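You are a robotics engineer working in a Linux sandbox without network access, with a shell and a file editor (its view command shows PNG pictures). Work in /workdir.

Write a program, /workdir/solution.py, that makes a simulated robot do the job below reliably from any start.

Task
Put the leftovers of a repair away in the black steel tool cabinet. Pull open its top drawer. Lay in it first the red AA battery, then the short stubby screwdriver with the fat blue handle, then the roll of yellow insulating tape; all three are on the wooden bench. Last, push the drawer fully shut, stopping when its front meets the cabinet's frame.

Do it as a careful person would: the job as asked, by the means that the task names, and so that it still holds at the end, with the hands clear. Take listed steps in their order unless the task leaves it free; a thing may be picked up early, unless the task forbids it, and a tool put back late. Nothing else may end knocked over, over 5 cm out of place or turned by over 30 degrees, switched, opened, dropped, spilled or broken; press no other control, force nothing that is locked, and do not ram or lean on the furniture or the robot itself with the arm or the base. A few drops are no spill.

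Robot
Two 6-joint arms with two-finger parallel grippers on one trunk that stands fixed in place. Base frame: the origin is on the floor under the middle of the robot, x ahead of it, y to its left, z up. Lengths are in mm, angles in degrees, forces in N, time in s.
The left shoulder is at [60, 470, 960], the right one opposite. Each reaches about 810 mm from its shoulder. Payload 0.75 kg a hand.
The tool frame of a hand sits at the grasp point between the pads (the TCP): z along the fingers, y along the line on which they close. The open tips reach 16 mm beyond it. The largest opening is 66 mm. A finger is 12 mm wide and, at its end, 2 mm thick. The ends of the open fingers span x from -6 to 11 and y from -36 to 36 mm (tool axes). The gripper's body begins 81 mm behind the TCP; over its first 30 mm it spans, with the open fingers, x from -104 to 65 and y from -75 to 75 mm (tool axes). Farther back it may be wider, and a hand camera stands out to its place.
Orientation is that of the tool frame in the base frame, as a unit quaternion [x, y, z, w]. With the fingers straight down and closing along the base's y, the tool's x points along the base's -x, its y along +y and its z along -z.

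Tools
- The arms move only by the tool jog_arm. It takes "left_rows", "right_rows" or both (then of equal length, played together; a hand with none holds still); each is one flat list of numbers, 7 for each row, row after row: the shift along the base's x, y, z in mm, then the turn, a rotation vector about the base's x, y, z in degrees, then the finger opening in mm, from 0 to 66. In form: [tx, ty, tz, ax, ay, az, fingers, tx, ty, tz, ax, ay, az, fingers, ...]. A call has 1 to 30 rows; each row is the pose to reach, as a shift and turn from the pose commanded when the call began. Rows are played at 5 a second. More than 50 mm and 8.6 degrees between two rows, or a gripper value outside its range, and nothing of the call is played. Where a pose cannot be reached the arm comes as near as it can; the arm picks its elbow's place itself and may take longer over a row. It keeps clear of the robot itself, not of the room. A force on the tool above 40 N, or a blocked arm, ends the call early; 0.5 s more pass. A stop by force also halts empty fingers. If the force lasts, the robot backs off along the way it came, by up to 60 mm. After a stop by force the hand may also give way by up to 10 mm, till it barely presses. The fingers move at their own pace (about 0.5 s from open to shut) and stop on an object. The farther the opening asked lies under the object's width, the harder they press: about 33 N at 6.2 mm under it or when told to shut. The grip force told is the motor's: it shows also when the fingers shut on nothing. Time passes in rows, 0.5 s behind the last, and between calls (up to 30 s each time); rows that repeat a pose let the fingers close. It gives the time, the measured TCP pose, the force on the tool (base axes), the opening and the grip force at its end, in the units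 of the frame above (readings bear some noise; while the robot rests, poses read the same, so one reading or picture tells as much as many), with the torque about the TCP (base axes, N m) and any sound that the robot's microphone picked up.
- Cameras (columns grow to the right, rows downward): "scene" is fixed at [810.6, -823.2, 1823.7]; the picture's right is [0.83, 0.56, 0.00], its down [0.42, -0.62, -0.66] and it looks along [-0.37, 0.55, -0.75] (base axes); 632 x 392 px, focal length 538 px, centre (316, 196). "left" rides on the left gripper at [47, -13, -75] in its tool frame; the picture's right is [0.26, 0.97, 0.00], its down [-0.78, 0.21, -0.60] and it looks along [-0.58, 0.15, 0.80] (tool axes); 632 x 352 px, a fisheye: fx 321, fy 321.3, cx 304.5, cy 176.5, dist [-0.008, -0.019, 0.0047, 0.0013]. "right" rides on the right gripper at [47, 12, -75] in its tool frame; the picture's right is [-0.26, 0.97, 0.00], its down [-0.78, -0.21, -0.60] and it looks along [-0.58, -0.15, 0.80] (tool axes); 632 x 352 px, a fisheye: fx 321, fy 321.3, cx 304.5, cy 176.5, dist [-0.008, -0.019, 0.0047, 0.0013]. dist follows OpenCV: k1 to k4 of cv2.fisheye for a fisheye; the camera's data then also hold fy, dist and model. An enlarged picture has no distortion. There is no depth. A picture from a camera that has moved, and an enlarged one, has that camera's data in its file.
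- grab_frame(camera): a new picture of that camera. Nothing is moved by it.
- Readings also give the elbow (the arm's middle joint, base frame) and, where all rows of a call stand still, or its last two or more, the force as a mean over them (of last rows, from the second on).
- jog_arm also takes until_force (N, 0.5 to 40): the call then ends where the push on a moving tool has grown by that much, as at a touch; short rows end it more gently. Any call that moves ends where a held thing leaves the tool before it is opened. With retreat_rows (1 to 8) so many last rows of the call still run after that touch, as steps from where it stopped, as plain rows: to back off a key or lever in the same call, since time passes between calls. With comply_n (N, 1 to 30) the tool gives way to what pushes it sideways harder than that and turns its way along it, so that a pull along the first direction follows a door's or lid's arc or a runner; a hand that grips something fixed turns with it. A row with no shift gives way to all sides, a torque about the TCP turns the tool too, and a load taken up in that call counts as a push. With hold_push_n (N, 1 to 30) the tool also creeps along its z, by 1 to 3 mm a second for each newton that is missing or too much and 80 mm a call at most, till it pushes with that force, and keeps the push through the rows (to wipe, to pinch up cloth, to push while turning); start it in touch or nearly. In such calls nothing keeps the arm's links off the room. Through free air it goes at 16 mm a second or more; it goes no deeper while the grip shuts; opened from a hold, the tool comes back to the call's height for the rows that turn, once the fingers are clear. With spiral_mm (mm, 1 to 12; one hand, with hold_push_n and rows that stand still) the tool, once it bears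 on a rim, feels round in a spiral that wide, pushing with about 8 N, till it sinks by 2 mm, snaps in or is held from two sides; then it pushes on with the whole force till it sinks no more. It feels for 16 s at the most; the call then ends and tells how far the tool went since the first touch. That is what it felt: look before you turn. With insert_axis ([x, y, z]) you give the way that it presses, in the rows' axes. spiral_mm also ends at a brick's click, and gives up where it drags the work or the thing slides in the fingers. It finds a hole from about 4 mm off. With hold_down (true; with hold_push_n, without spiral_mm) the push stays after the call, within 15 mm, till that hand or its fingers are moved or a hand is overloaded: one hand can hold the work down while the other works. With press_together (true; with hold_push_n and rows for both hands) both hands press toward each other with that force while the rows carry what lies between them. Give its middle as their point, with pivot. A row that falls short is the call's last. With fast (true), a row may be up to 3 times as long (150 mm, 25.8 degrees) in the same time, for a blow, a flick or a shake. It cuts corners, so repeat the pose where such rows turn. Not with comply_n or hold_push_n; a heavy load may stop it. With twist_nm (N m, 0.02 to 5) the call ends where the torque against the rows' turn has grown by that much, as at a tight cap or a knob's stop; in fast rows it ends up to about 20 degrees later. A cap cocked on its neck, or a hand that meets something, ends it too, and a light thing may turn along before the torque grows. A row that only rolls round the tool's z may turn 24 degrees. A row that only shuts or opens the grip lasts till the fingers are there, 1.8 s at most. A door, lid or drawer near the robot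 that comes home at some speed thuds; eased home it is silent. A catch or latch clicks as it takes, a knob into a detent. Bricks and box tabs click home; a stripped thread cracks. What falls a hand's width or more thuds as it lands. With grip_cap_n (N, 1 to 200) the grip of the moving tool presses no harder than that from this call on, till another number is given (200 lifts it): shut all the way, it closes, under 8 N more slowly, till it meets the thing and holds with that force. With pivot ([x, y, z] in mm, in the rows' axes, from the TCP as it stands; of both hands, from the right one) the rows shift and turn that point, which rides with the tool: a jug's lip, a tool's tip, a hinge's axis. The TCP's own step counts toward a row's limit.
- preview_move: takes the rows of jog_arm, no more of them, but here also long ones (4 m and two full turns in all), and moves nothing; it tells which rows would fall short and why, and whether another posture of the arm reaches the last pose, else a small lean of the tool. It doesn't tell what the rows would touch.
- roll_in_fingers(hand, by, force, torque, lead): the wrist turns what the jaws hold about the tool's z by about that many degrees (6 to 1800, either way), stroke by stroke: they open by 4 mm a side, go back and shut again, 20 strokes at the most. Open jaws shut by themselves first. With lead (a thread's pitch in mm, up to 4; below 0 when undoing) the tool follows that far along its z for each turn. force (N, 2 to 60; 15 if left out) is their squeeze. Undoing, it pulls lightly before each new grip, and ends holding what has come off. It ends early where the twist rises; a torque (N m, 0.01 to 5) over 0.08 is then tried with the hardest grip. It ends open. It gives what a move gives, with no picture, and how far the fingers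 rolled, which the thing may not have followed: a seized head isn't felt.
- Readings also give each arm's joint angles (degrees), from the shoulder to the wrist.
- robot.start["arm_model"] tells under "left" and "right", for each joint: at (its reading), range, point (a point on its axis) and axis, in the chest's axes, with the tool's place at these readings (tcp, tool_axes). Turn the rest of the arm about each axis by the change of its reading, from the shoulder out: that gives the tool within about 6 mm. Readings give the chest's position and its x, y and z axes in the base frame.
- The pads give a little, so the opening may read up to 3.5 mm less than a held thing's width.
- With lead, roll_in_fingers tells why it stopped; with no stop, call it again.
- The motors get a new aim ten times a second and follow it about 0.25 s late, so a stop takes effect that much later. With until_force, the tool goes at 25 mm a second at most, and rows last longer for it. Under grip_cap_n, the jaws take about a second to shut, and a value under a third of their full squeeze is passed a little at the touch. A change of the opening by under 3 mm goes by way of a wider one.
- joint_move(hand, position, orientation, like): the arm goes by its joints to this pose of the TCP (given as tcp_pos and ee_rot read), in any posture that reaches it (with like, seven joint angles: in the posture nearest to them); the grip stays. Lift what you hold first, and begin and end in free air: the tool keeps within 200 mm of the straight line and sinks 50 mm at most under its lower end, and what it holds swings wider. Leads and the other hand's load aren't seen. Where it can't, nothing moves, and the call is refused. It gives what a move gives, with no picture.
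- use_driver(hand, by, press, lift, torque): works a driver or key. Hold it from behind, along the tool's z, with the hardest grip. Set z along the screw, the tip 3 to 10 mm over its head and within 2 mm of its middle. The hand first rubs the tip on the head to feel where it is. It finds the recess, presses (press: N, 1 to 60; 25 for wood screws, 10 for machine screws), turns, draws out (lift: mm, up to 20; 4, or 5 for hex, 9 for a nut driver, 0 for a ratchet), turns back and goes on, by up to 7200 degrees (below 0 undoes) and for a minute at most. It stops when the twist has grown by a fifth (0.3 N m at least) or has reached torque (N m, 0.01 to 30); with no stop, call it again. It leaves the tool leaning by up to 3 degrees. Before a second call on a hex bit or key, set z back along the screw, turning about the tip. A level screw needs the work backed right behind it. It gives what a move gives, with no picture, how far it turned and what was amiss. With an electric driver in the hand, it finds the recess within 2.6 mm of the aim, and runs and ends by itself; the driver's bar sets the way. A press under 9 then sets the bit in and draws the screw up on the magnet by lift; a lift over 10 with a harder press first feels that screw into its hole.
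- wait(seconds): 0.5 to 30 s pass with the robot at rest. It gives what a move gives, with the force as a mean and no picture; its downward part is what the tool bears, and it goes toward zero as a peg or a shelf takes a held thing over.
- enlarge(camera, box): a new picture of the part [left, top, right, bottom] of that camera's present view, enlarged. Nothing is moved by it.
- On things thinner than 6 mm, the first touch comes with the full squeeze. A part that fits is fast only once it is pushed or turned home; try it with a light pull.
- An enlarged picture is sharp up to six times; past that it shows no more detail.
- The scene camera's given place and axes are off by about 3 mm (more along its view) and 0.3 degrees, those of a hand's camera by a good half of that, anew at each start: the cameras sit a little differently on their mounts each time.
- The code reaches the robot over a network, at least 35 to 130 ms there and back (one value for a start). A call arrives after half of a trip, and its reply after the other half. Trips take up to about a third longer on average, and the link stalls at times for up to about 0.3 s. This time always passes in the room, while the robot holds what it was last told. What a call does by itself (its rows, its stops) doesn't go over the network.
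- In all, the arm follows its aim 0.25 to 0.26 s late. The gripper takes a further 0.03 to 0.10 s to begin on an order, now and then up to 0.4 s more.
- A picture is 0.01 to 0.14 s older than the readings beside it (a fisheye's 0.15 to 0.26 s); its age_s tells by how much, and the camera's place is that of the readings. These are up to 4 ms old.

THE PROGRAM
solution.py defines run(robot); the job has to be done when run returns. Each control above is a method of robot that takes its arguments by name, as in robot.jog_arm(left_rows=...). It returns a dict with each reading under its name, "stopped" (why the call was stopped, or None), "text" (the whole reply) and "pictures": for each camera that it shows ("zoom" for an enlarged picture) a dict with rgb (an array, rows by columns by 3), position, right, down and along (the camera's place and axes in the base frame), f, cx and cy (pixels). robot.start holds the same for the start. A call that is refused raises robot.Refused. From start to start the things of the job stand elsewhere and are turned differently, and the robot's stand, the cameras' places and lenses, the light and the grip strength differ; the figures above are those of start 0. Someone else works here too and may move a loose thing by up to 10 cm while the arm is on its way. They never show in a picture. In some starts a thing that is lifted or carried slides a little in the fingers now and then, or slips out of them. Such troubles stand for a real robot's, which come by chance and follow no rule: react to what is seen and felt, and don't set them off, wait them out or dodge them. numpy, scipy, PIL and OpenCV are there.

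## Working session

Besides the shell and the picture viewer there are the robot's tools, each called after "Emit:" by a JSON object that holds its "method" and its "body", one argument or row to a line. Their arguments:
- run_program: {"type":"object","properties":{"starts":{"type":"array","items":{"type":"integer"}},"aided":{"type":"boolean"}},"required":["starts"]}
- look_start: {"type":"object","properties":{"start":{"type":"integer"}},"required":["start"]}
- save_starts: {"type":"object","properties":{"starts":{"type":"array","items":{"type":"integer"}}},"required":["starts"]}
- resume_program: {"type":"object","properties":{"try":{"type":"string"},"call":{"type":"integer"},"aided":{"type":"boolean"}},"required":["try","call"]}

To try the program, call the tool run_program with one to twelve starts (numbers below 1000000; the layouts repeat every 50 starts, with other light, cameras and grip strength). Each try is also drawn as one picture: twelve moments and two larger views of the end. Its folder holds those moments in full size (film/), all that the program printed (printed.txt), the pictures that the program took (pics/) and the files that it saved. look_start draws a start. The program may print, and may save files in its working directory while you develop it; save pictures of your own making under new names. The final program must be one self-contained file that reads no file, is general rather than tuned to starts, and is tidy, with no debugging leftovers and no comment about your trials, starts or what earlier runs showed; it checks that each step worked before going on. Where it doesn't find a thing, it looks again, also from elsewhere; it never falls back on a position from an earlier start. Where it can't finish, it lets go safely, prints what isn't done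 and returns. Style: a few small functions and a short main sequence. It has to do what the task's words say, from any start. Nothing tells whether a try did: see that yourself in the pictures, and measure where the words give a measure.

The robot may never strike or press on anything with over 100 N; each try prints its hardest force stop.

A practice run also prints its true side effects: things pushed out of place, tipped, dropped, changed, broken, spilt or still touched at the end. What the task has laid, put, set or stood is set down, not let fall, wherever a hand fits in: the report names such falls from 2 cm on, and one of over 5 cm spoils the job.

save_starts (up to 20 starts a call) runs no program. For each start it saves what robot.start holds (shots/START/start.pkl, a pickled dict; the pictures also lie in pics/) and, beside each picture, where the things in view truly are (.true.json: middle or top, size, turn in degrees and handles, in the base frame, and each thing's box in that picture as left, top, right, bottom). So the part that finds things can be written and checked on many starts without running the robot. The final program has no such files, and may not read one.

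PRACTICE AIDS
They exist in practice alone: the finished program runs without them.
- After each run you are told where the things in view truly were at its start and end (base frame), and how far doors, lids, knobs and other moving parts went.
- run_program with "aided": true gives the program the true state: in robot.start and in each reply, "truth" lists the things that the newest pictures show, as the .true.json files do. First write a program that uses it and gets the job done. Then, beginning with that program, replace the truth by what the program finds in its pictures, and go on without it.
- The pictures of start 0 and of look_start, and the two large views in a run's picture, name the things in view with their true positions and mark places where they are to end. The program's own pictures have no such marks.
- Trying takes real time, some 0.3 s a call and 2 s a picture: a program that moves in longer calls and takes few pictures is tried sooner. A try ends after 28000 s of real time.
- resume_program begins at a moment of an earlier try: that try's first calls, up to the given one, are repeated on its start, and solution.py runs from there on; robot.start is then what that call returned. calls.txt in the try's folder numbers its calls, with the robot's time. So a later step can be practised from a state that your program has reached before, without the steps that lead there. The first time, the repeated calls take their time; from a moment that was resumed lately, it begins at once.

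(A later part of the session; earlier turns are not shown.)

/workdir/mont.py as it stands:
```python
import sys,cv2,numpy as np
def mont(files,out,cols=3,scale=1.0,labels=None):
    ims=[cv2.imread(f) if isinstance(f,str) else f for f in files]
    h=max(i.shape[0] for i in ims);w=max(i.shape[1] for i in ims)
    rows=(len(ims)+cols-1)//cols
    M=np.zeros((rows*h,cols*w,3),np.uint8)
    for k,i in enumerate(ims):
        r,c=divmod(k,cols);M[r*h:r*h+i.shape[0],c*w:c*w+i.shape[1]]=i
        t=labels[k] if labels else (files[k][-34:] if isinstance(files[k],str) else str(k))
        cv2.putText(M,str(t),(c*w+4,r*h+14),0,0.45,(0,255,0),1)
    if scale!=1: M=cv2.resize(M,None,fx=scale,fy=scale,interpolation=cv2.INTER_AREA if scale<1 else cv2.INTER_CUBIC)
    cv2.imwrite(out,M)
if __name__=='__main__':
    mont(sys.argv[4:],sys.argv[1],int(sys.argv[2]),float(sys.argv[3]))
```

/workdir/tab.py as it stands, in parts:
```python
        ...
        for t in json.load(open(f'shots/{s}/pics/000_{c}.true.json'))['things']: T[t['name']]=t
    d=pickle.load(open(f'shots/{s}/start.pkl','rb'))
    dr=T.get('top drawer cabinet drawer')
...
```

Emit:
{"method": "run_program", "body": {
  "starts": [6,5],
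  "aided": true
}}

```text
start 6: the program ran to its end; ended at 3 s after 10 calls; force stops 0; side effects: none; picture: runs/003_start6/film.png
truly, at the start (base frame, mm): top drawer cabinet drawer middle [837.0, -165.0, 751.0], slid to 0.0 (shut 0.0, open 435.0); aa battery middle [542.0, 337.0, 857.0], turned 75.0 degrees; stubby screwdriver middle [561.0, 231.0, 866.0], turned 174.0 degrees; insulating tape middle [675.0, 339.0, 859.0], turned 170.0 degrees
truly, at the end (base frame, mm): top drawer cabinet drawer middle [837.0, -165.0, 751.0], slid to 0.0 (shut 0.0, open 435.0); aa battery middle [542.0, 337.0, 857.0], turned 75.0 degrees; stubby screwdriver middle [561.0, 231.0, 866.0], turned 174.0 degrees; insulating tape middle [675.0, 339.0, 859.0], turned 170.0 degrees
truly, parts that move: top drawer cabinet drawer slides from 0 (shut) to 435 (open) mm: 0 at the start, 0 to 0 on the way, 0 at the end
2.4, 0.0, 91.7, -0.2, 89.0, -30.9]
right_elbow: [124.1, -503.2, 1254.3]
right joints allow a turn about the tool's z of: [200.0, -140.0]
chest position: [0.1, -0.1, 960.0]
chest axes: [[1.0, 0.0, 0.0], [0.0, 1.0, 0.0], [0.0, 0.0, 1.0]] dict_keys(['stopped', 'text', 'time_s', 'left_tcp_pos', 'left_ee_rot', 'left_wrist_force', 'left_wrist_torque', 'left_finger_gap', 'left_grip_force', 'left_joint angles', 'left_elbow', 'right_tcp_pos', 'right_ee_rot', 'right_wrist_force', 'right_wrist_torque', 'right_finger_gap', 'right_grip_force', 'right_joint angles', 'right_elbow', "right joints allow a turn about the tool's z of", 'chest position', 'chest axes', 'truth', 'pictures']) dict_keys([])
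taken dict_keys(['stopped', 'text', 'taken', 'truth', 'pictures'])
right hand would fall short: row 1 (row 1: the arm is stretched; short by 610.0 mm and 0.0 degrees; no clear posture reaches the last pose from here) dict_keys(['stopped', 'text', 'right hand would fall short', 'truth', 'pictures'])
time_s: 2.6
left_tcp_pos: [366.8, 201.2, 1034.0]
left_ee_rot: [0.0, 1.0, 0.004, -0.005]
left_wrist_force: [-0.7, 0.7, -1.1]
left_mean force: [-0.19, 0.46, -0.63]
left_wrist_torque: [-0.13, -0.12, 0.0]
left_finger_gap: 66.1
left_grip_force: 0.2
left_joint angles: [41.2, 10.0, 0.0, 82.3, 0.1, 88.5, 41.1]
left_elbow: [140.7, 393.5, 1243.3]
right_tcp_pos: [369.2, -655.3, 1036.5]
right_ee_rot: [0.0, 1.0, 0.012, -0.024]
right_wrist_force: [12.3, -7.8, 4.4]
right_mean force: [12.44, -8.52, 5.33]
right_wrist_torque: [0.28, 0.36, 0.01]
right_finger_gap: 66.0
right_grip_force: 0.0
right_joint angles: [-30.8, 2.3, 0.0, 91.7, -0.2, 89.0, -30.8]
right_elbow: [124.1, -503.2, 1254.3]
chest position: [0.1, -0.1, 960.0]
chest axes: [[1.0, 0.0, 0.0], [0.0, 1.0, 0.0], [0.0, 0.0, 1.0]] dict_keys(['stopped', 'text', 'time_s', 'left_tcp_pos', 'left_ee_rot', 'left_wrist_force', 'left_mean force', 'left_wrist_torque', 'left_finger_gap', 'left_grip_force', 'left_joint angles', 'left_elbow', 'right_tcp_pos', 'right_ee_rot', 'right_wrist_force', 'right_mean force', 'right_wrist_torque', 'right_finger_gap', 'right_grip_force', 'right_joint angles', 'right_elbow', 'chest position', 'chest axes', 'truth', 'pictures'])
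2.89 times; it has an f, cx and cy of its own {'position': array([ 319.1,  188.6, 1111.2]), 'right': array([-0.2567,  0.9665,  0.0092]), 'down': array([0.7814, 0.2019, 0.5903]), 'along': array([ 0.5687,  0.1587, -0.8071]), 'f': 927.0, 'cx': 331.2, 'cy': 237.2, 'age_s': 0.202, 'rgb': (632, 632, 3)}

start 5: the program ran to its end; ended at 3 s after 10 calls; force stops 0; side effects: none; picture: runs/003_start5/film.png
truly, at the start (base frame, mm): top drawer cabinet drawer middle [787.0, -215.0, 751.0], slid to 0.0 (shut 0.0, open 435.0); aa battery middle [402.0, 295.0, 857.0], turned -133.0 degrees; stubby screwdriver middle [480.0, 287.0, 866.0], turned -59.0 degrees; insulating tape middle [652.0, 254.0, 859.0], turned -45.0 degrees
truly, at the end (base frame, mm): top drawer cabinet drawer middle [787.0, -215.0, 751.0], slid to 0.0 (shut 0.0, open 435.0); aa battery middle [402.0, 295.0, 857.0], turned -133.0 degrees; stubby screwdriver middle [480.0, 287.0, 866.0], turned -59.0 degrees; insulating tape middle [652.0, 254.0, 859.0], turned -45.0 degrees
truly, parts that move: top drawer cabinet drawer slides from 0 (shut) to 435 (open) mm: 0 at the start, 0 to 0 on the way, 0 at the end
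2.7, 0.0, 95.7, -0.1, 84.8, -34.4]
right_elbow: [120.7, -508.2, 1256.3]
right joints allow a turn about the tool's z of: [210.0, -140.0]
chest position: [-0.1, -0.0, 959.9]
chest axes: [[1.0, 0.0, 0.0], [0.0, 1.0, 0.0], [0.0, 0.0, 1.0]] dict_keys(['stopped', 'text', 'time_s', 'left_tcp_pos', 'left_ee_rot', 'left_wrist_force', 'left_wrist_torque', 'left_finger_gap', 'left_grip_force', 'left_joint angles', 'left_elbow', 'right_tcp_pos', 'right_ee_rot', 'right_wrist_force', 'right_wrist_torque', 'right_finger_gap', 'right_grip_force', 'right_joint angles', 'right_elbow', "right joints allow a turn about the tool's z of", 'chest position', 'chest axes', 'truth', 'pictures']) dict_keys([])
taken dict_keys(['stopped', 'text', 'taken', 'truth', 'pictures'])
right hand would fall short: row 1 (row 1: the arm is stretched; short by 590.0 mm and 0.0 degrees; no clear posture reaches the last pose from here) dict_keys(['stopped', 'text', 'right hand would fall short', 'truth', 'pictures'])
time_s: 2.6
left_tcp_pos: [314.3, 164.0, 1066.0]
left_ee_rot: [0.001, 1.0, 0.004, -0.003]
left_wrist_force: [-0.3, 0.2, 0.3]
left_mean force: [-0.6, 0.42, -0.13]
left_wrist_torque: [0.0, -0.01, 0.01]
left_finger_gap: 66.1
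left_grip_force: 0.0
left_joint angles: [50.3, 8.0, 0.0, 78.8, 0.0, 93.8, 50.1]
left_elbow: [122.9, 392.0, 1247.7]
right_tcp_pos: [355.6, -671.5, 1012.2]
right_ee_rot: [0.0, 1.0, 0.017, -0.025]
right_wrist_force: [13.0, -9.0, 2.7]
right_mean force: [12.31, -9.67, 3.39]
right_wrist_torque: [0.22, 0.34, 0.06]
right_finger_gap: 65.9
right_grip_force: 0.0
right_joint angles: [-34.3, 2.6, 0.0, 96.1, -0.1, 84.7, -34.3]
right_elbow: [120.7, -508.2, 1256.3]
chest position: [-0.1, -0.0, 959.9]
chest axes: [[1.0, 0.0, 0.0], [0.0, 1.0, 0.0], [0.0, 0.0, 1.0]] dict_keys(['stopped', 'text', 'time_s', 'left_tcp_pos', 'left_ee_rot', 'left_wrist_force', 'left_mean force', 'left_wrist_torque', 'left_finger_gap', 'left_grip_force', 'left_joint angles', 'left_elbow', 'right_tcp_pos', 'right_ee_rot', 'right_wrist_force', 'right_mean force', 'right_wrist_torque', 'right_finger_gap', 'right_grip_force', 'right_joint angles', 'right_elbow', 'chest position', 'chest axes', 'truth', 'pictures'])
2.89 times; it has an f, cx and cy of its own {'position': array([ 268.4,  151.7, 1142.6]), 'right': array([-0.2546,  0.967 ,  0.0085]), 'down': array([0.7785, 0.1998, 0.595 ]), 'along': array([ 0.5736,  0.158 , -0.8037]), 'f': 927.0, 'cx': 331.2, 'cy': 237.2, 'age_s': 0.208, 'rgb': (632, 632, 3)}
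```

```bash
cd /workdir; ls -R runs/003_start6 | head -60; cat runs/003_start6/calls.txt; python3 mont.py tmp/m.png 3 1 runs/003_start6/pics/*zoom*.png runs/003_start5/pics/*zoom*.png; head -c 3500 runs/003_start6/printed.txt
```

```text
runs/003_start6:
calls.txt
film
film.png
pics
printed.txt
solution.py

runs/003_start6/film:
00_0s.png
01_0s.png
02_0s.png
03_0s.png
04_0s.png
05_0s.png
06_3s.png
07_3s.png
08_3s.png
09_3s.png
10_3s.png
11_3s.png

runs/003_start6/pics:
000_left.json
000_left.png
000_right.json
000_right.png
000_scene.json
000_scene.png
001_zoom.json
001_zoom.png
002_zoom.json
002_zoom.png
003_zoom.json
003_zoom.png
004_zoom.json
004_zoom.png
006_right.json
006_right.png
009_zoom.json
009_zoom.png
1 0.1 s enlarge
2 0.3 s enlarge
3 0.4 s enlarge
4 0.5 s enlarge
5 1.3 s jog_arm
6 1.4 s grab_frame
7 1.5 s preview_move
8 2.6 s wait
9 2.7 s enlarge
[{'name': 'top drawer cabinet drawer', 'centre': [837.0, -165.0, 751.0], 'handles': [[644.0, -165.0, 782.0]], 'moves': 'slides', 'axis': [-1.0, 0.0, 0.0], 'now': 0.0, 'shut_open': [0.0, 435.0]}, {'name': 'aa battery', 'centre': [542.0, 337.0, 857.0], 'size': [50.0, 14.0, 15.0], 'yaw': 75.0, 'tilt': 0, 'foot_top_z': [850.0, 864.0]}, {'name': 'stubby screwdriver', 'centre': [561.0, 231.0, 866.0], 'size': [95.0, 36.0, 33.0], 'yaw': 174.0, 'tilt': 0, 'foot_top_z': [850.0, 883.0], 'handles': [[587.0, 228.0, 866.0]]}, {'name': 'insulating tape', 'centre': [675.0, 339.0, 859.0], 'size': [62.0, 62.0, 19.0], 'yaw': 170.0, 'tilt': 0, 'foot_top_z': [850.0, 869.0]}]
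6.12 times; it has an f, cx and cy of its own {'position': array([ 225. , -720.9, 1744.5]), 'right': array([ 0.9692, -0.2464,  0.    ]), 'down': array([-0.182 , -0.7156, -0.6744]), 'along': array([ 0.1662,  0.6536, -0.7383]), 'f': 3298.3, 'cx': -180.1, 'cy': 263.4, 'age_s': 0.026, 'rgb': (392, 632, 3)}
ref 438 is not a number from 0 to 392
6.12 times; it has an f, cx and cy of its own {'position': array([ 225. , -720.9, 1744.5]), 'right': array([ 0.9692, -0.2464,  0.    ]), 'down': array([-0.182 , -0.7156, -0.6744]), 'along': array([ 0.1662,  0.6536, -0.7383]), 'f': 3298.3, 'cx': 211.9, 'cy': 710.5, 'age_s': 0.037, 'rgb': (392, 632, 3)}
6.12 times; it has an f, cx and cy of its own {'position': array([ 225. , -720.9, 1744.5]), 'right': array([ 0.9692, -0.2464,  0.    ]), 'down': array([-0.182 , -0.7156, -0.6744]), 'along': array([ 0.1662,  0.6536, -0.7383]), 'f': 3298.3, 'cx': 95.5, 'cy': 569.6, 'age_s': 0.047, 'rgb': (392, 632, 3)}
6.12 times; it has an f, cx and cy of its own {'position': array([ 225. , -720.9, 1744.5]), 'right': array([ 0.9692, -0.2464,  0.    ]), 'down': array([-0.182 , -0.7156, -0.6744]), 'along': array([ 0.1662,  0.6536, -0.7383]), 'f': 3298.3, 'cx': -88.2, 'cy': 765.6, 'age_s': 0.024, 'rgb': (392, 632, 3)}
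time_s: 1.3
left_tcp_pos: [366.8, 201.2, 1034.0]
left_ee_rot: [0.0, 1.0, 0.004, -0.005]
left_wrist_force: [0.5, 0.2, -2.5]
left_wrist_torque: [-0.15, -0.09, -0.01]
left_finger_gap: 66.1
left_grip_force: 0.0
left_joint angles: [41.2, 10.0, 0.0, 82.3, 0.1, 88.5, 41.1]
left_elbow: [140.7, 393.5, 1243.3]
right_tcp_pos: [369.4, -655.6, 1036.7]
right_ee_rot: [0.0, 1.0, 0.012, -0.023]
right_wrist_force: [12.8, -8.6, 5.5]
right_wrist_torque: [0.29, 0.35, 0.01]
right_finger_gap: 66.0
right_grip_force: 0.1
right_joint angles: [-30.9, 2.4, 0.0, 91.7, -0.2, 89.0, -30.9]
right_elbow: [124.1, -503.2, 1254.3]
right joints allow a turn about the tool's z of: [200.0, -140.0]
chest position: [0.1, -0.1, 960.0]
chest axes: [[1.0, 0.0, 0.0], [0.0, 1.0, 0.0], [0.0, 0.0, 1.0]] dict_keys(['stopped', 'text', 'time_s', 'left_tcp_pos', 'left_ee_rot', 'left_wrist_force', 'left_wrist_torque', 'left_finger_gap', 'left_grip_force', 'left_joint angles', 'left_elbow', 'right_tcp_pos', 'right_ee_rot', 'right_wrist_force', 'right_wrist_torque', 'right_finger_gap', 'right_grip_force', 'right_joint angles', 'right_elbow', "right joints allow a turn about the tool's z of", 'chest position', 'chest axes', 'truth', 'pictures']) dict_keys([])
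taken dict_keys(['stopped', 'text', 'taken', 'truth', 'pictures'])
right hand would fall short: row 1 (row 1: the arm is stretched; short by 610.0 mm and 0.0 degrees; no clear posture reaches the last pose from here) dict_keys(['stopped', 'text', 'right hand would fall short', 'truth', 'pictures'])
time_s: 2.6
left_tcp_pos: [366.8, 201.2, 1034.0]
left_ee_rot: [0
```

View /workdir/tmp/m.png

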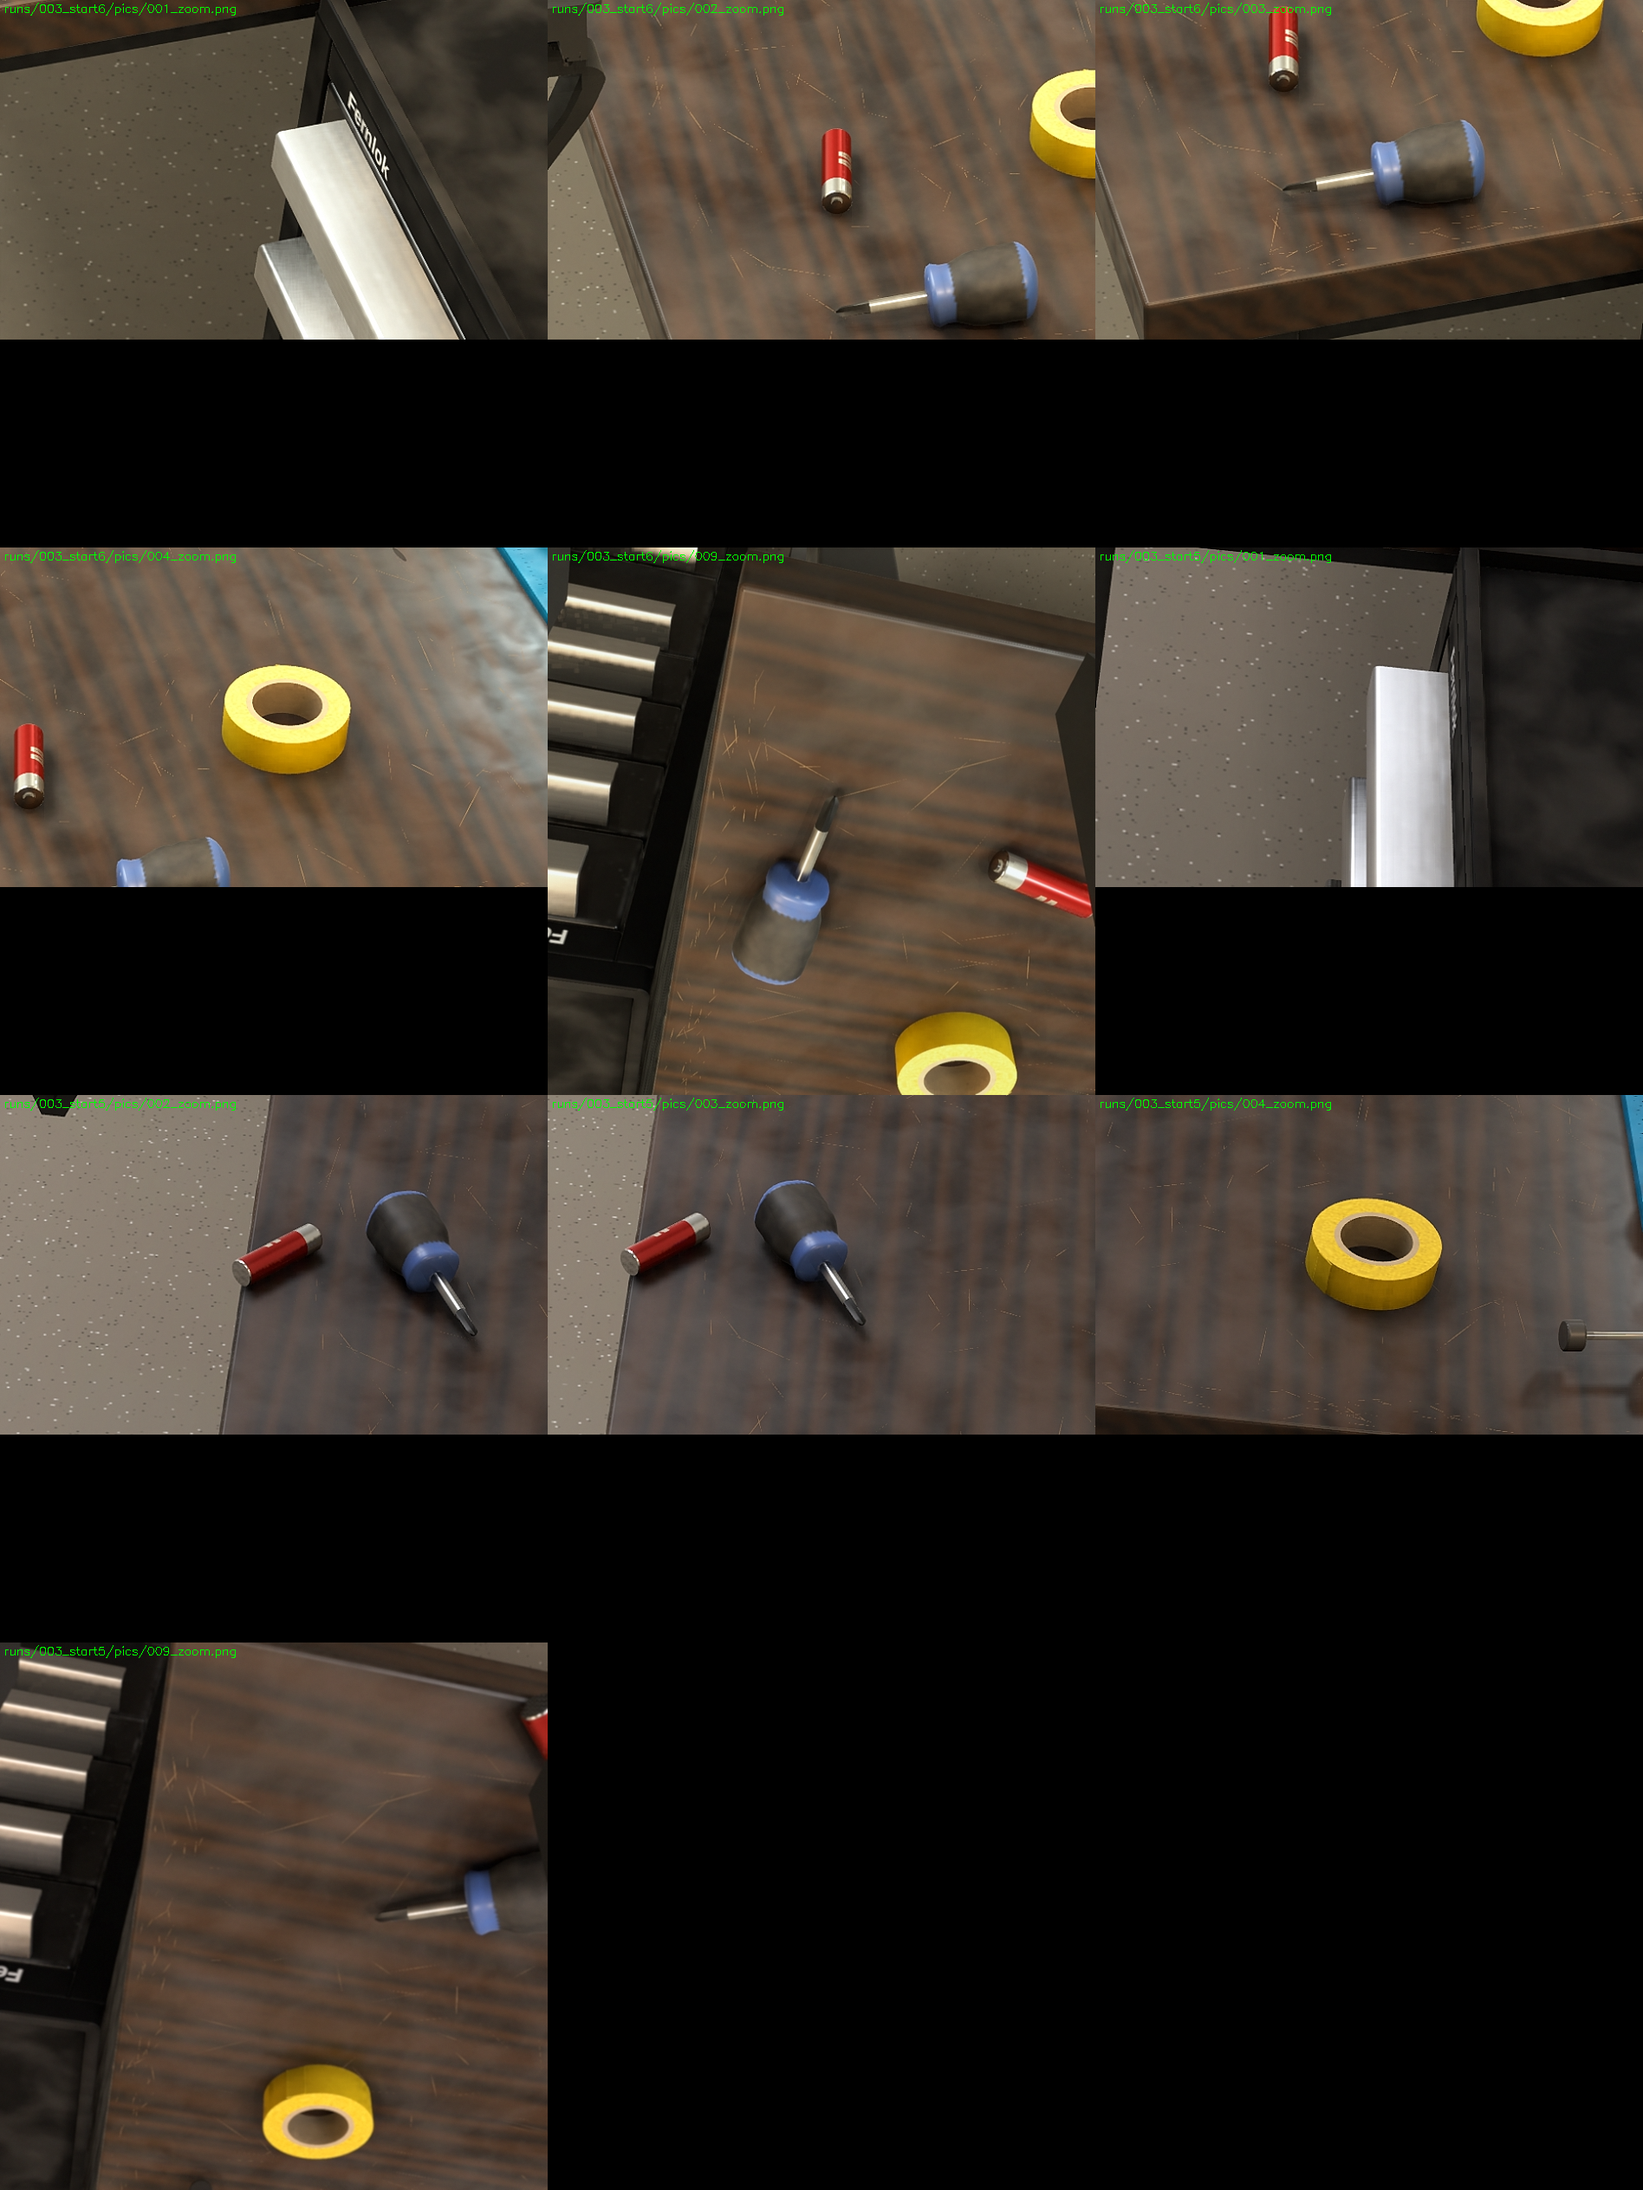

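```bash
cd /workdir; cat > lib0.py <<'E'
import numpy as np, cv2
from scipy.spatial.transform import Rotation as Rot
np.set_printoptions(suppress=True,precision=1,linewidth=200)
def unit(v):
    v=np.asarray(v,float); return v/np.linalg.norm(v)
def frame(z,xh):
    z=unit(z); y=unit(np.cross(z,xh)); return Rot.from_matrix(np.c_[np.cross(y,z),y,z])
def dirn(yaw,down):
    a,b=np.radians([yaw,down]); return np.array([np.cos(a)*np.cos(b),np.sin(a)*np.cos(b),-np.sin(b)])
def proj(p,X):
    d=np.asarray(X,float)-p['position']
    return np.array([p['cx']+p['f']*(d@p['right'])/(d@p['along']),p['cy']+p['f']*(d@p['down'])/(d@p['along'])])
class Arm:
    def __init__(s,robot,side):
        s.robot=robot;s.side=side;s.take(robot.start);s.fing=66
    def take(s,r):
        s.r=r;k=s.side
        s.pos=np.array(r[k+'_tcp_pos']);s.rot=Rot.from_quat(r[k+'_ee_rot']);s.gap=r[k+'_finger_gap'];s.force=np.array(r[k+'_wrist_force']);s.q=np.array(r[k+'_joint angles'])
    def jog(s,rows,**kw):
        r=s.robot.jog_arm(**{s.side+'_rows':[float(x) for x in np.ravel(rows)]},**kw);s.take(r)
        extra=[l for l in r['text'].split('\n') if not l.startswith(('left_','right_','chest','time_s','left joints','right joints'))]
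        print(f"t{r['time_s']:.1f} {s.side} d{np.array(rows)[-1]} n{len(rows)} -> {s.pos} z{(s.rot.apply([0,0,1])*100)} F{s.force} gap{s.gap} g{r[s.side+'_grip_force']} q{s.q} {r['stopped']} {extra}")
        return r
    def shift(s,d,turn=(0,0,0),fing=None,step=35,hold=0,**kw):
        if fing is not None:s.fing=fing
        d=np.asarray(d,float);turn=np.asarray(turn,float)
        n=int(min(30-hold,max(1,np.ceil(max(np.linalg.norm(d)/step,np.linalg.norm(turn)/7)))))
        rows=[np.r_[d*t,turn*t,s.fing] for t in list(np.arange(1,n+1)/n)+[1]*hold]
        return s.jog(rows,**kw)
    def go(s,pos,rot=None,**kw):
        turn=(rot*s.rot.inv()).as_rotvec(degrees=True) if rot is not None else (0,0,0)
        return s.shift(np.asarray(pos,float)-s.pos,turn,**kw)
def zoom(robot,X,half=50):
    p=robot.start['pictures']['scene'] if 'scene' in robot.start['pictures'] else robot.grab_frame(camera='scene')['pictures']['scene']
    robot.start['pictures']['scene']=p
    u,v=proj(p,X);h=half*0.62
    u=np.clip(u,half,632-half);v=np.clip(v,h,392-h)
    return robot.enlarge(camera='scene',box=[int(u-half),int(v-h),int(u+half),int(v+h)])
E
cat lib0.py > solution.py; cat >> solution.py <<'E'
def run(robot):
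    T={t['name']:t for t in robot.start['truth']}
    H=np.array(T['top drawer cabinet drawer']['handles'][0])
    R=Arm(robot,'right')
    G=H+[0,60,0]
    rot=frame(dirn(20,15),[0,1,0])
    R.go([H[0]-130,G[1]-60,950],frame(dirn(20,60),[0,1,0]))
    robot.grab_frame(camera='right')
    R.go(G+[-60,-20,0],rot); R.go(G+[-60,-20,0],rot)
    robot.grab_frame(camera='right');robot.grab_frame(camera='scene');zoom(robot,G,80)
    R.go(G+[-25,0,0],rot,fing=55);R.go(G+[-25,0,0],rot)
    robot.grab_frame(camera='right');zoom(robot,G)
    for i in range(11):
        R.shift([5,0,0])
    robot.grab_frame(camera='right');zoom(robot,G)
    R.shift([-12,0,0])
    R.shift([0,0,0],fing=0,hold=2)
    robot.grab_frame(camera='right');zoom(robot,G)
    for i in range(8):
        r=R.shift([-5,0,0])
    for i in range(5):
        r=R.shift([-20,0,0],step=10)
    r=robot.grab_frame(camera='right');print(r['truth'][0]);robot.grab_frame(camera='scene');zoom(robot,R.pos)
E
```

```text
(no output)
```

Emit:
{"method": "run_program", "body": {
  "starts": [6],
  "aided": true
}}

```text
start 6: the program ran to its end; ended at 32 s after 44 calls; force stops 0; side effects: none; picture: runs/004_start6/film.png
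truly, at the start (base frame, mm): top drawer cabinet drawer middle [837.0, -165.0, 751.0], slid to 0.0 (shut 0.0, open 435.0); aa battery middle [542.0, 337.0, 857.0], turned 75.0 degrees; stubby screwdriver middle [561.0, 231.0, 866.0], turned 174.0 degrees; insulating tape middle [675.0, 339.0, 859.0], turned 170.0 degrees
truly, at the end (base frame, mm): top drawer cabinet drawer middle [837.0, -165.0, 751.0], slid to 0.0 (shut 0.0, open 435.0); aa battery middle [542.0, 337.0, 857.0], turned 75.0 degrees; stubby screwdriver middle [561.0, 231.0, 866.0], turned 174.0 degrees; insulating tape middle [675.0, 339.0, 859.0], turned 170.0 degrees; yellow front shell middle [784.0, -370.0, 846.0], turned -90.0 degrees; second drawer cabinet drawer middle [837.0, -165.0, 673.0], slid to 0.0 (shut 0.0, open 435.0); third drawer cabinet drawer middle [837.0, -165.0, 595.0], slid to 0.0 (shut 0.0, open 435.0)
truly, parts that move: top drawer cabinet drawer slides from 0 (shut) to 435 (open) mm: 0 at the start, 0 to 0 on the way, 0 at the end; second drawer cabinet drawer slides from 0 (shut) to 435 (open) mm: 0 at the start, 0 to 0 on the way, 0 at the end; third drawer cabinet drawer slides from 0 (shut) to 435 (open) mm: 0 at the start, 0 to 0 on the way, 0 at the end; solder sucker plunger slides from 0 (shut) to 36 (open) mm: -0 at the start, -0 to -0 on the way, -0 at the end; fourth drawer cabinet drawer slides from 0 (shut) to 435 (open) mm: 0 at the start, 0 to 0 on the way, 0 at the end
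.7 -7.2] gap0.0 g15.4 q[ 36.6  35.5   0.   89.8 -52.9  17.1 164.7] None []
t24.2 right d[-5.  0.  0.  0.  0.  0.  0.] n1 -> [ 566.3 -148.6  856.3] z[ 68.5  21.4 -69.6] F[15.5 12.  -7.7] gap0.0 g16.0 q[ 37.   34.9   0.   91.1 -55.1  17.  167.3] None []
t25.1 right d[-5.  0.  0.  0.  0.  0.  0.] n1 -> [ 562.  -148.   857.4] z[ 68.4  21.6 -69.7] F[15.1 11.5 -7.8] gap0.0 g15.3 q[ 37.4  34.3   0.   92.1 -56.5  17.  169. ] None []
t25.9 right d[-5.  0.  0.  0.  0.  0.  0.] n1 -> [ 557.6 -148.7  857.9] z[ 68.5  21.4 -69.6] F[13.6 11.8 -7.7] gap0.0 g16.3 q[ 37.6  33.6   0.   93.3 -58.3  16.9 171. ] None []
t26.7 right d[-5.  0.  0.  0.  0.  0.  0.] n1 -> [ 552.3 -147.8  858.9] z[ 68.4  21.7 -69.6] F[14.3 10.4 -8.8] gap0.0 g15.6 q[ 38.1  32.9   0.   94.3 -59.9  16.9 173. ] None []
t27.7 right d[-20.   0.   0.   0.   0.   0.   0.] n2 -> [ 535.7 -146.4  862. ] z[ 68.   21.7 -70. ] F[12.9  9.4 -8. ] gap0.0 g15.2 q[ 39.5  30.8   0.   97.5 -62.4  17.3 176.3] None []
t28.5 right d[-20.   0.   0.   0.   0.   0.   0.] n2 -> [ 534.6 -147.1  861.2] z[ 68.   21.7 -70.1] F[10.3  8.  -9.8] gap0.0 g15.6 q[ 39.5  30.7   0.   97.7 -62.4  17.3 176.3] None ['right hand out of reach, approached as far as the arm can: row 1 (row 1: joint 6 at its end (1 is at the shoulder); short by 12.0 mm and 1.0 degrees)']
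t29.5 right d[-20.   0.   0.   0.   0.   0.   0.] n2 -> [ 527.2 -146.8  864.3] z[ 67.2  22.1 -70.7] F[13.8  9.6 -9. ] gap0.0 g15.4 q[ 40.   29.5   0.   98.9 -61.   17.5 175.3] None ['right hand out of reach, approached as far as the arm can: row 2 (row 2: joint 6 at its end (1 is at the shoulder); short by 11.0 mm and 1.0 degrees)']
t30.6 right d[-20.   0.   0.   0.   0.   0.   0.] n2 -> [ 518.8 -145.3  864.8] z[ 66.6  21.6 -71.4] F[11.9  9.3 -9.1] gap0.0 g15.7 q[ 40.8  28.6   0.  100.  -60.   18.2 175.3] None ['right hand out of reach, approached as far as the arm can: row 2 (row 2: joint 6 at its end (1 is at the shoulder); short by 12.0 mm and 1.0 degrees)']
t31.6 right d[-20.   0.   0.   0.   0.   0.   0.] n2 -> [ 508.8 -146.7  866.9] z[ 66.2  21.6 -71.8] F[13.8  9.8 -7.8] gap0.0 g16.0 q[ 41.5  27.2   0.  102.  -61.   18.4 176.3] None ['right hand out of reach, approached as far as the arm can: row 2 (row 2: joint 6 at its end (1 is at the shoulder); short by 10.0 mm and 1.0 degrees)']
{'name': 'top drawer cabinet drawer', 'centre': [837.0, -165.0, 751.0], 'handles': [[644.0, -165.0, 782.0]], 'moves': 'slides', 'axis': [-1.0, 0.0, 0.0], 'now': 0.0, 'shut_open': [0.0, 435.0]}
```

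```bash
cd /workdir; head -8 runs/004_start6/printed.txt | cut -c1-400; ls runs/004_start6/pics/*.png; python3 mont.py tmp/m.png 3 1 $(ls runs/004_start6/pics/*.png | sed -n 4,9p)
```

```text
t3.8 right d[146.1 499.1 -91.1  27.3 -15.3 -85.8  66. ] n16 -> [ 509.4 -170.4  947.6] z[ 45.   14.6 -88.1] F[-13.2 -10.7  -2.5] gap66.0 g0.1 q[ 36.9  21.4   0.   86.9 -12.2  45.5 131.1] None []
t5.1 right d[  74.6   45.4 -165.6    7.3  -46.8    8.5   66. ] n7 -> [ 547.8 -148.5  885.4] z[ 70.5  22.  -67.4] F[2.3 2.2 4. ] gap66.0 g0.0 q[ 38.6  29.3   0.   95.8 -60.   18.  174.7] None ['right hand out of reach, approached as far as the arm can: row 3 (row 3: joint 6 at its end (1 is at the shoulder); short by 3.0 mm and 1.0 degrees)']
t5.9 right d[  36.2   23.5 -103.4    3.8  -27.6    5.5   66. ] n5 -> [ 548.  -147.   883.1] z[ 70.6  22.8 -67.1] F[2.  2.7 5. ] gap66.0 g0.1 q[ 38.7  29.6   0.   95.9 -61.7  17.3 175.6] None ['right hand out of reach, approached as far as the arm can: row 1 (row 1: joint 6 at its end (1 is at the shoulder); short by 21.0 mm and 6.0 degrees)']
t7.1 right d[  71.    42.  -101.1    4.3  -27.2    4.7   55. ] n4 -> [ 547.2 -146.5  878.8] z[ 70.2  22.9 -67.4] F[-5.6 -4.1  6.1] gap55.2 g0.1 q[ 38.7  30.    0.   96.  -61.7  17.1 175.4] None ['right hand out of reach, approached as far as the arm can: row 1 (row 1: joint 6 at its end (1 is at the shoulder); short by 30.0 mm and 7.0 degrees)']
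t7.9 right d[ 71.8  41.5 -96.8   4.6 -27.4   4.4  55. ] n5 -> [ 547.6 -146.   876.1] z[ 70.   22.8 -67.6] F[-11.5  -8.4   4.8] gap55.2 g0.1 q[ 38.7  30.4   0.   95.8 -61.5  17.  175.2] None ['right hand out of reach, approached as far as the arm can: row 1 (row 1: joint 6 at its end (1 is at the shoulder); short by 23.0 mm and 5.0 degrees)']
t8.9 right d[ 5.  0.  0.  0.  0.  0. 55.] n1 -> [ 552.9 -145.4  876.3] z[ 69.9  23.1 -67.7] F[-12.3  -8.7   3.4] gap55.2 g0.0 q[ 38.3  31.1   0.   94.5 -59.6  17.  172.9] None []
t9.7 right d[ 5.  0.  0.  0.  0.  0. 55.] n1 -> [ 557.4 -146.3  876.1] z[ 70.   22.8 -67.6] F[-12.2  -9.3   4.7] gap55.2 g0.2 q[ 37.8  31.6   0.   93.6 -58.3  16.9 171.3] None []
t10.5 right d[ 5.  0.  0.  0.  0.  0. 55.] n1 -> [ 561.4 -146.5  875.6] z[ 69.8  22.9 -67.9] F[-12.8  -9.3   4.6] gap55.2 g0.1 q[ 37.5  32.1   0.   92.7 -56.6  16.9 169.4] None []
runs/004_start6/pics/000_left.png
runs/004_start6/pics/000_right.png
runs/004_start6/pics/000_scene.png
runs/004_start6/pics/002_right.png
runs/004_start6/pics/006_right.png
runs/004_start6/pics/007_scene.png
runs/004_start6/pics/008_zoom.png
runs/004_start6/pics/011_right.png
runs/004_start6/pics/012_zoom.png
runs/004_start6/pics/026_right.png
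runs/004_start6/pics/027_zoom.png
runs/004_start6/pics/030_right.png
runs/004_start6/pics/031_zoom.png
runs/004_start6/pics/047_right.png
runs/004_start6/pics/048_scene.png
runs/004_start6/pics/049_zoom.png
```

View /workdir/tmp/m.png

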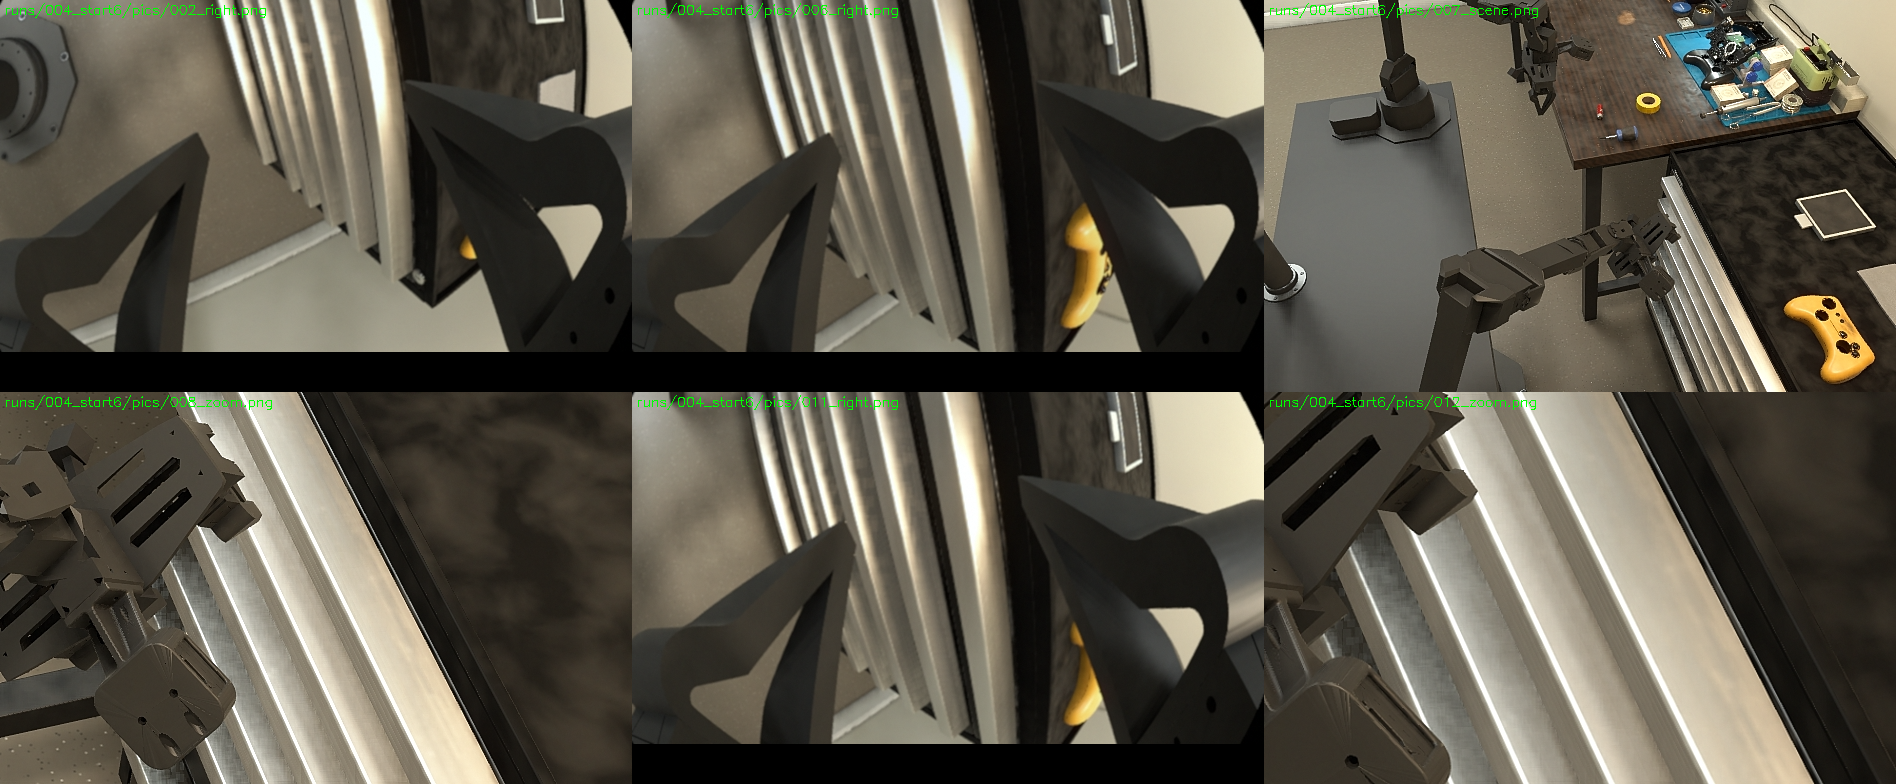

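```bash
cd /workdir; cat >> lib0.py <<'E'
SIGN={'left':-1,'right':1}
UP,FORE,HAND,KINK=305.9,300.0,200.0,11.3
def fk(side,q):
    s=SIGN[side];sh=np.array([60,-470.*s,960])
    A=Rot.from_euler('Z',s*q[0],degrees=True)
    el=sh+(A*Rot.from_euler('Y',q[1]+KINK,degrees=True)).apply([0,0,UP])
    F=A*Rot.from_euler('Y',q[1]+q[3]-90,degrees=True)
    w=el+F.apply([FORE,0,0])
    R=F*Rot.from_euler('XYX',[s*q[4],q[5],s*q[6]],degrees=True)*Rot.from_euler('Y',90,degrees=True)
    return w+R.apply([0,0,HAND]),R
def ik(side,pos,rot,flip=False):
    s=SIGN[side];sh=np.array([60,-470.*s,960])
    w=pos-rot.apply([0,0,HAND])-sh;d=np.linalg.norm(w)
    if d>UP+FORE-0.5:return None
    az=np.degrees(np.arctan2(w[1],w[0]))
    bend=np.degrees(np.arccos((d*d-UP**2-FORE**2)/(2*UP*FORE)))
    a=np.degrees(np.arccos((d*d+UP**2-FORE**2)/(2*UP*d)))
    q2=90-np.degrees(np.arcsin(w[2]/d))-a-KINK;q4=bend+KINK
    F=Rot.from_euler('ZY',[az,q2+q4-90],degrees=True)
    e=(F.inv()*rot*Rot.from_euler('Y',-90,degrees=True)).as_euler('XYX',degrees=True)
    if flip:e=(np.array([e[0]+180,-e[1],e[2]+180])+180)%360-180
    return np.array([s*az,q2,0,q4,s*e[0],e[1],s*e[2]])
E
cat > t1.py <<'E'
from lib0 import *
import pickle,json
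d=pickle.load(open('shots/0/start.pkl','rb'))
for s in ['left','right']:
    p,R=fk(s,d[s+'_joint angles']);print(p,d[s+'_tcp_pos'],R.as_quat()*1000,ik(s,np.array(d[s+'_tcp_pos']),Rot.from_quat(d[s+'_ee_rot'])),d[s+'_joint angles'])
print(fk('right',[ 38.6,29.3,0.,95.8,-60.,18.,174.7]))
# ortho views
def ortho(p,z,x0,x1,y0,y1,sc=1):
    xs=np.arange(x0,x1,1/sc);ys=np.arange(y1,y0,-1/sc)
    X,Y=np.meshgrid(xs,ys);P=np.stack([X,Y,np.full_like(X,z)],-1)-p['position']
    a=P@p['along'];u=p['cx']+p['f']*(P@p['right'])/a-.5;v=p['cy']+p['f']*(P@p['down'])/a-.5
    im=cv2.remap(p['rgb'][...,::-1].copy(),u.astype('f4'),v.astype('f4'),cv2.INTER_CUBIC)
    for x in range(-200,1200,100):
        cv2.line(im,(int((x-x0)*sc),0),(int((x-x0)*sc),8),(0,255,0));cv2.putText(im,str(x),(int((x-x0)*sc),30),0,.35,(0,255,255))
        for y in range(-800,700,100): cv2.circle(im,(int((x-x0)*sc),int((y1-y)*sc)),1,(0,255,0))
    for y in range(-800,700,100):cv2.putText(im,str(y),(0,int((y1-y)*sc)),0,.35,(0,255,255))
    return im
from mont import mont
ims=[];L=[]
for s,z in [(7,833),(3,850),(3,790)]:
    p=pickle.load(open(f'shots/{s}/start.pkl','rb'))['pictures']['scene']
    ims.append(ortho(p,z,0,1000,-700,600,.62));L.append(f'{s} {z}')
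mont(ims,'tmp/m.png',3,1,L)
E
python3 t1.py
```

```text
[ 335.8  111.2 1033.8] [335.6, 111.7, 1033.8] [   0.9 1000.     3.6   -3.9] [52.4 19.   0.  69.1  0.1 92.5 52.3] [52.4, 19.1, 0.0, 69.0, 0.1, 92.5, 52.3]
[ 308.8 -735.  1021.2] [308.2, -734.9, 1021.3] [ -1.1 999.8  12.2 -13.8] [-46.7   2.4   0.   94.5  -0.2  85.2 -46.7] [-46.7, 2.5, 0.0, 94.4, -0.2, 85.2, -46.8]
(array([ 548.5, -148.5,  885.1]), Rotation.from_matrix(array([[-0.2,  0.7,  0.7],
                            [ 1. ,  0. ,  0.2],
                            [ 0.1,  0.7, -0.7]])))
```

View /workdir/tmp/m.png

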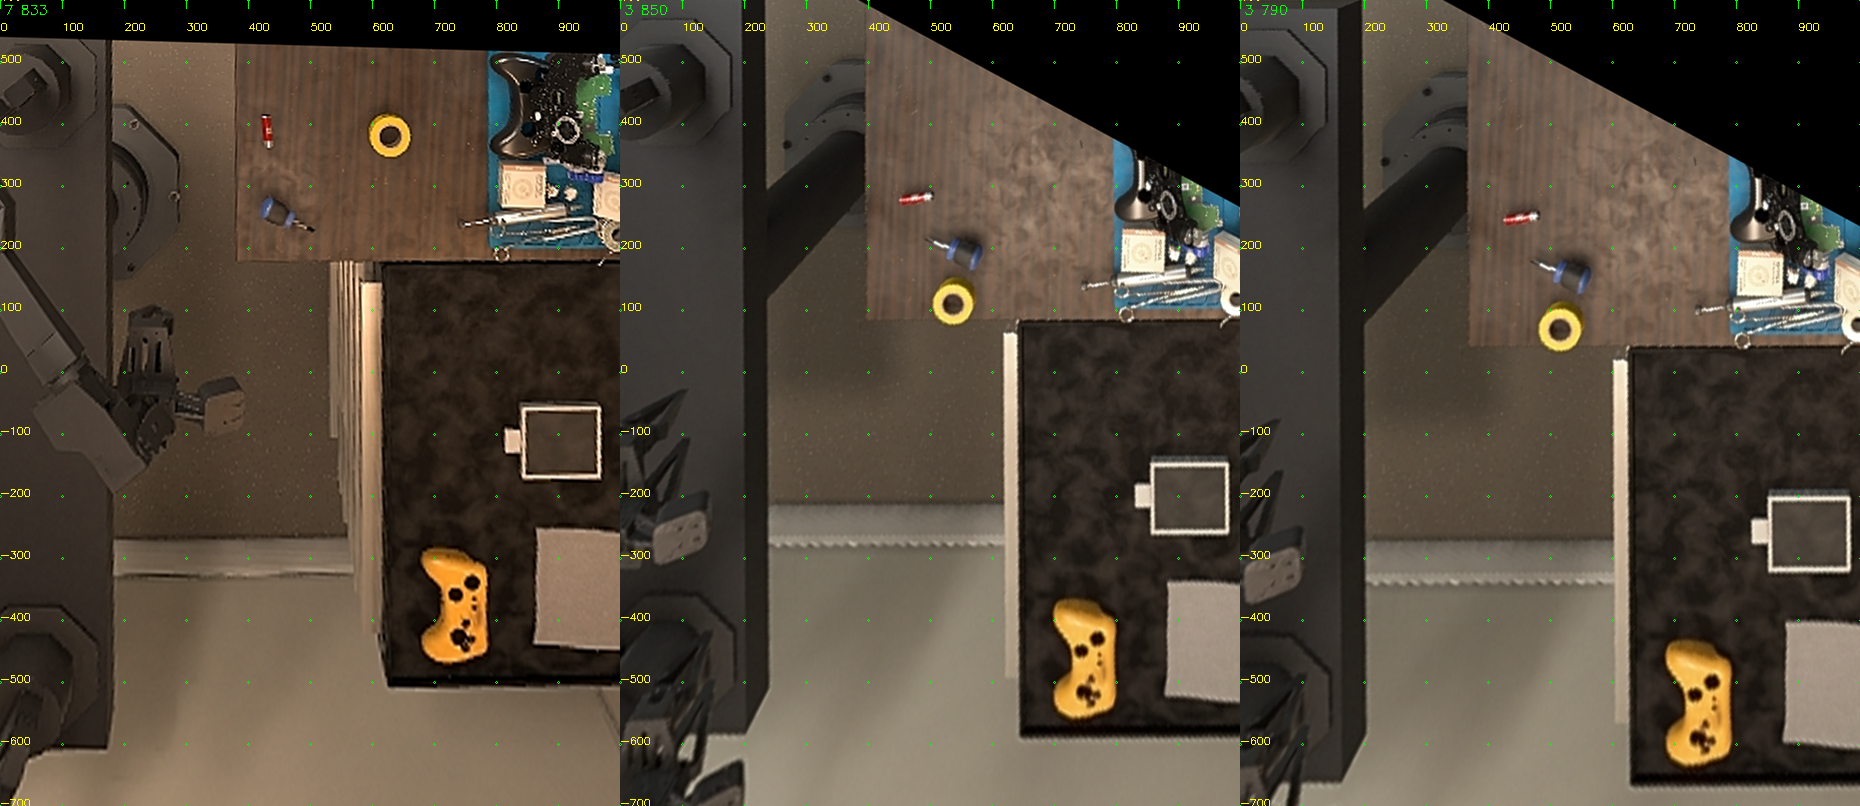

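```bash
cd /workdir; cat >> lib0.py <<'E'
def jm(A,pos,rot,flip=False):
    q=ik(A.side,np.asarray(pos,float),rot,flip)
    r=A.robot.joint_move(hand=A.side,position=[float(x) for x in pos],orientation=[float(x) for x in rot.as_quat()],like=[float(x) for x in q]);A.take(r)
    print(f"t{r['time_s']} jm {np.array(pos)} {q} -> {A.pos} {A.q} F{A.force}",r['stopped'])
E
cat lib0.py > solution.py; cat >> solution.py <<'E'
def run(robot):
    T={t['name']:t for t in robot.start['truth']}
    H=np.array(T['top drawer cabinet drawer']['handles'][0])
    R=Arm(robot,'right')
    G=H+[0,0,0]
    rot=frame(dirn(15,5),[0,-1,0])
    jm(R,[H[0]-100,G[1]-30,900],rot,True)
    robot.grab_frame(camera='right')
    R.go(G+[-60,-20,0],rot); R.go(G+[-60,-20,0],rot)
    robot.grab_frame(camera='right');robot.grab_frame(camera='scene')
    R.go(G+[-25,0,0],rot,fing=55);R.go(G+[-25,0,0],rot)
    robot.grab_frame(camera='right');zoom(robot,G)
    for i in range(11):
        R.shift([5,0,0])
    robot.grab_frame(camera='right');zoom(robot,G)
    R.shift([-15,0,0])
    R.shift([0,0,0],fing=0,hold=2)
    robot.grab_frame(camera='right');zoom(robot,G)
    for i in range(8):
        r=R.shift([-5,0,0])
    for i in range(7):
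        r=R.shift([-30,0,0],step=10)
    r=robot.grab_frame(camera='right');print(r['truth'][0]);robot.grab_frame(camera='scene');zoom(robot,R.pos)
E
```

```text
(no output)
```

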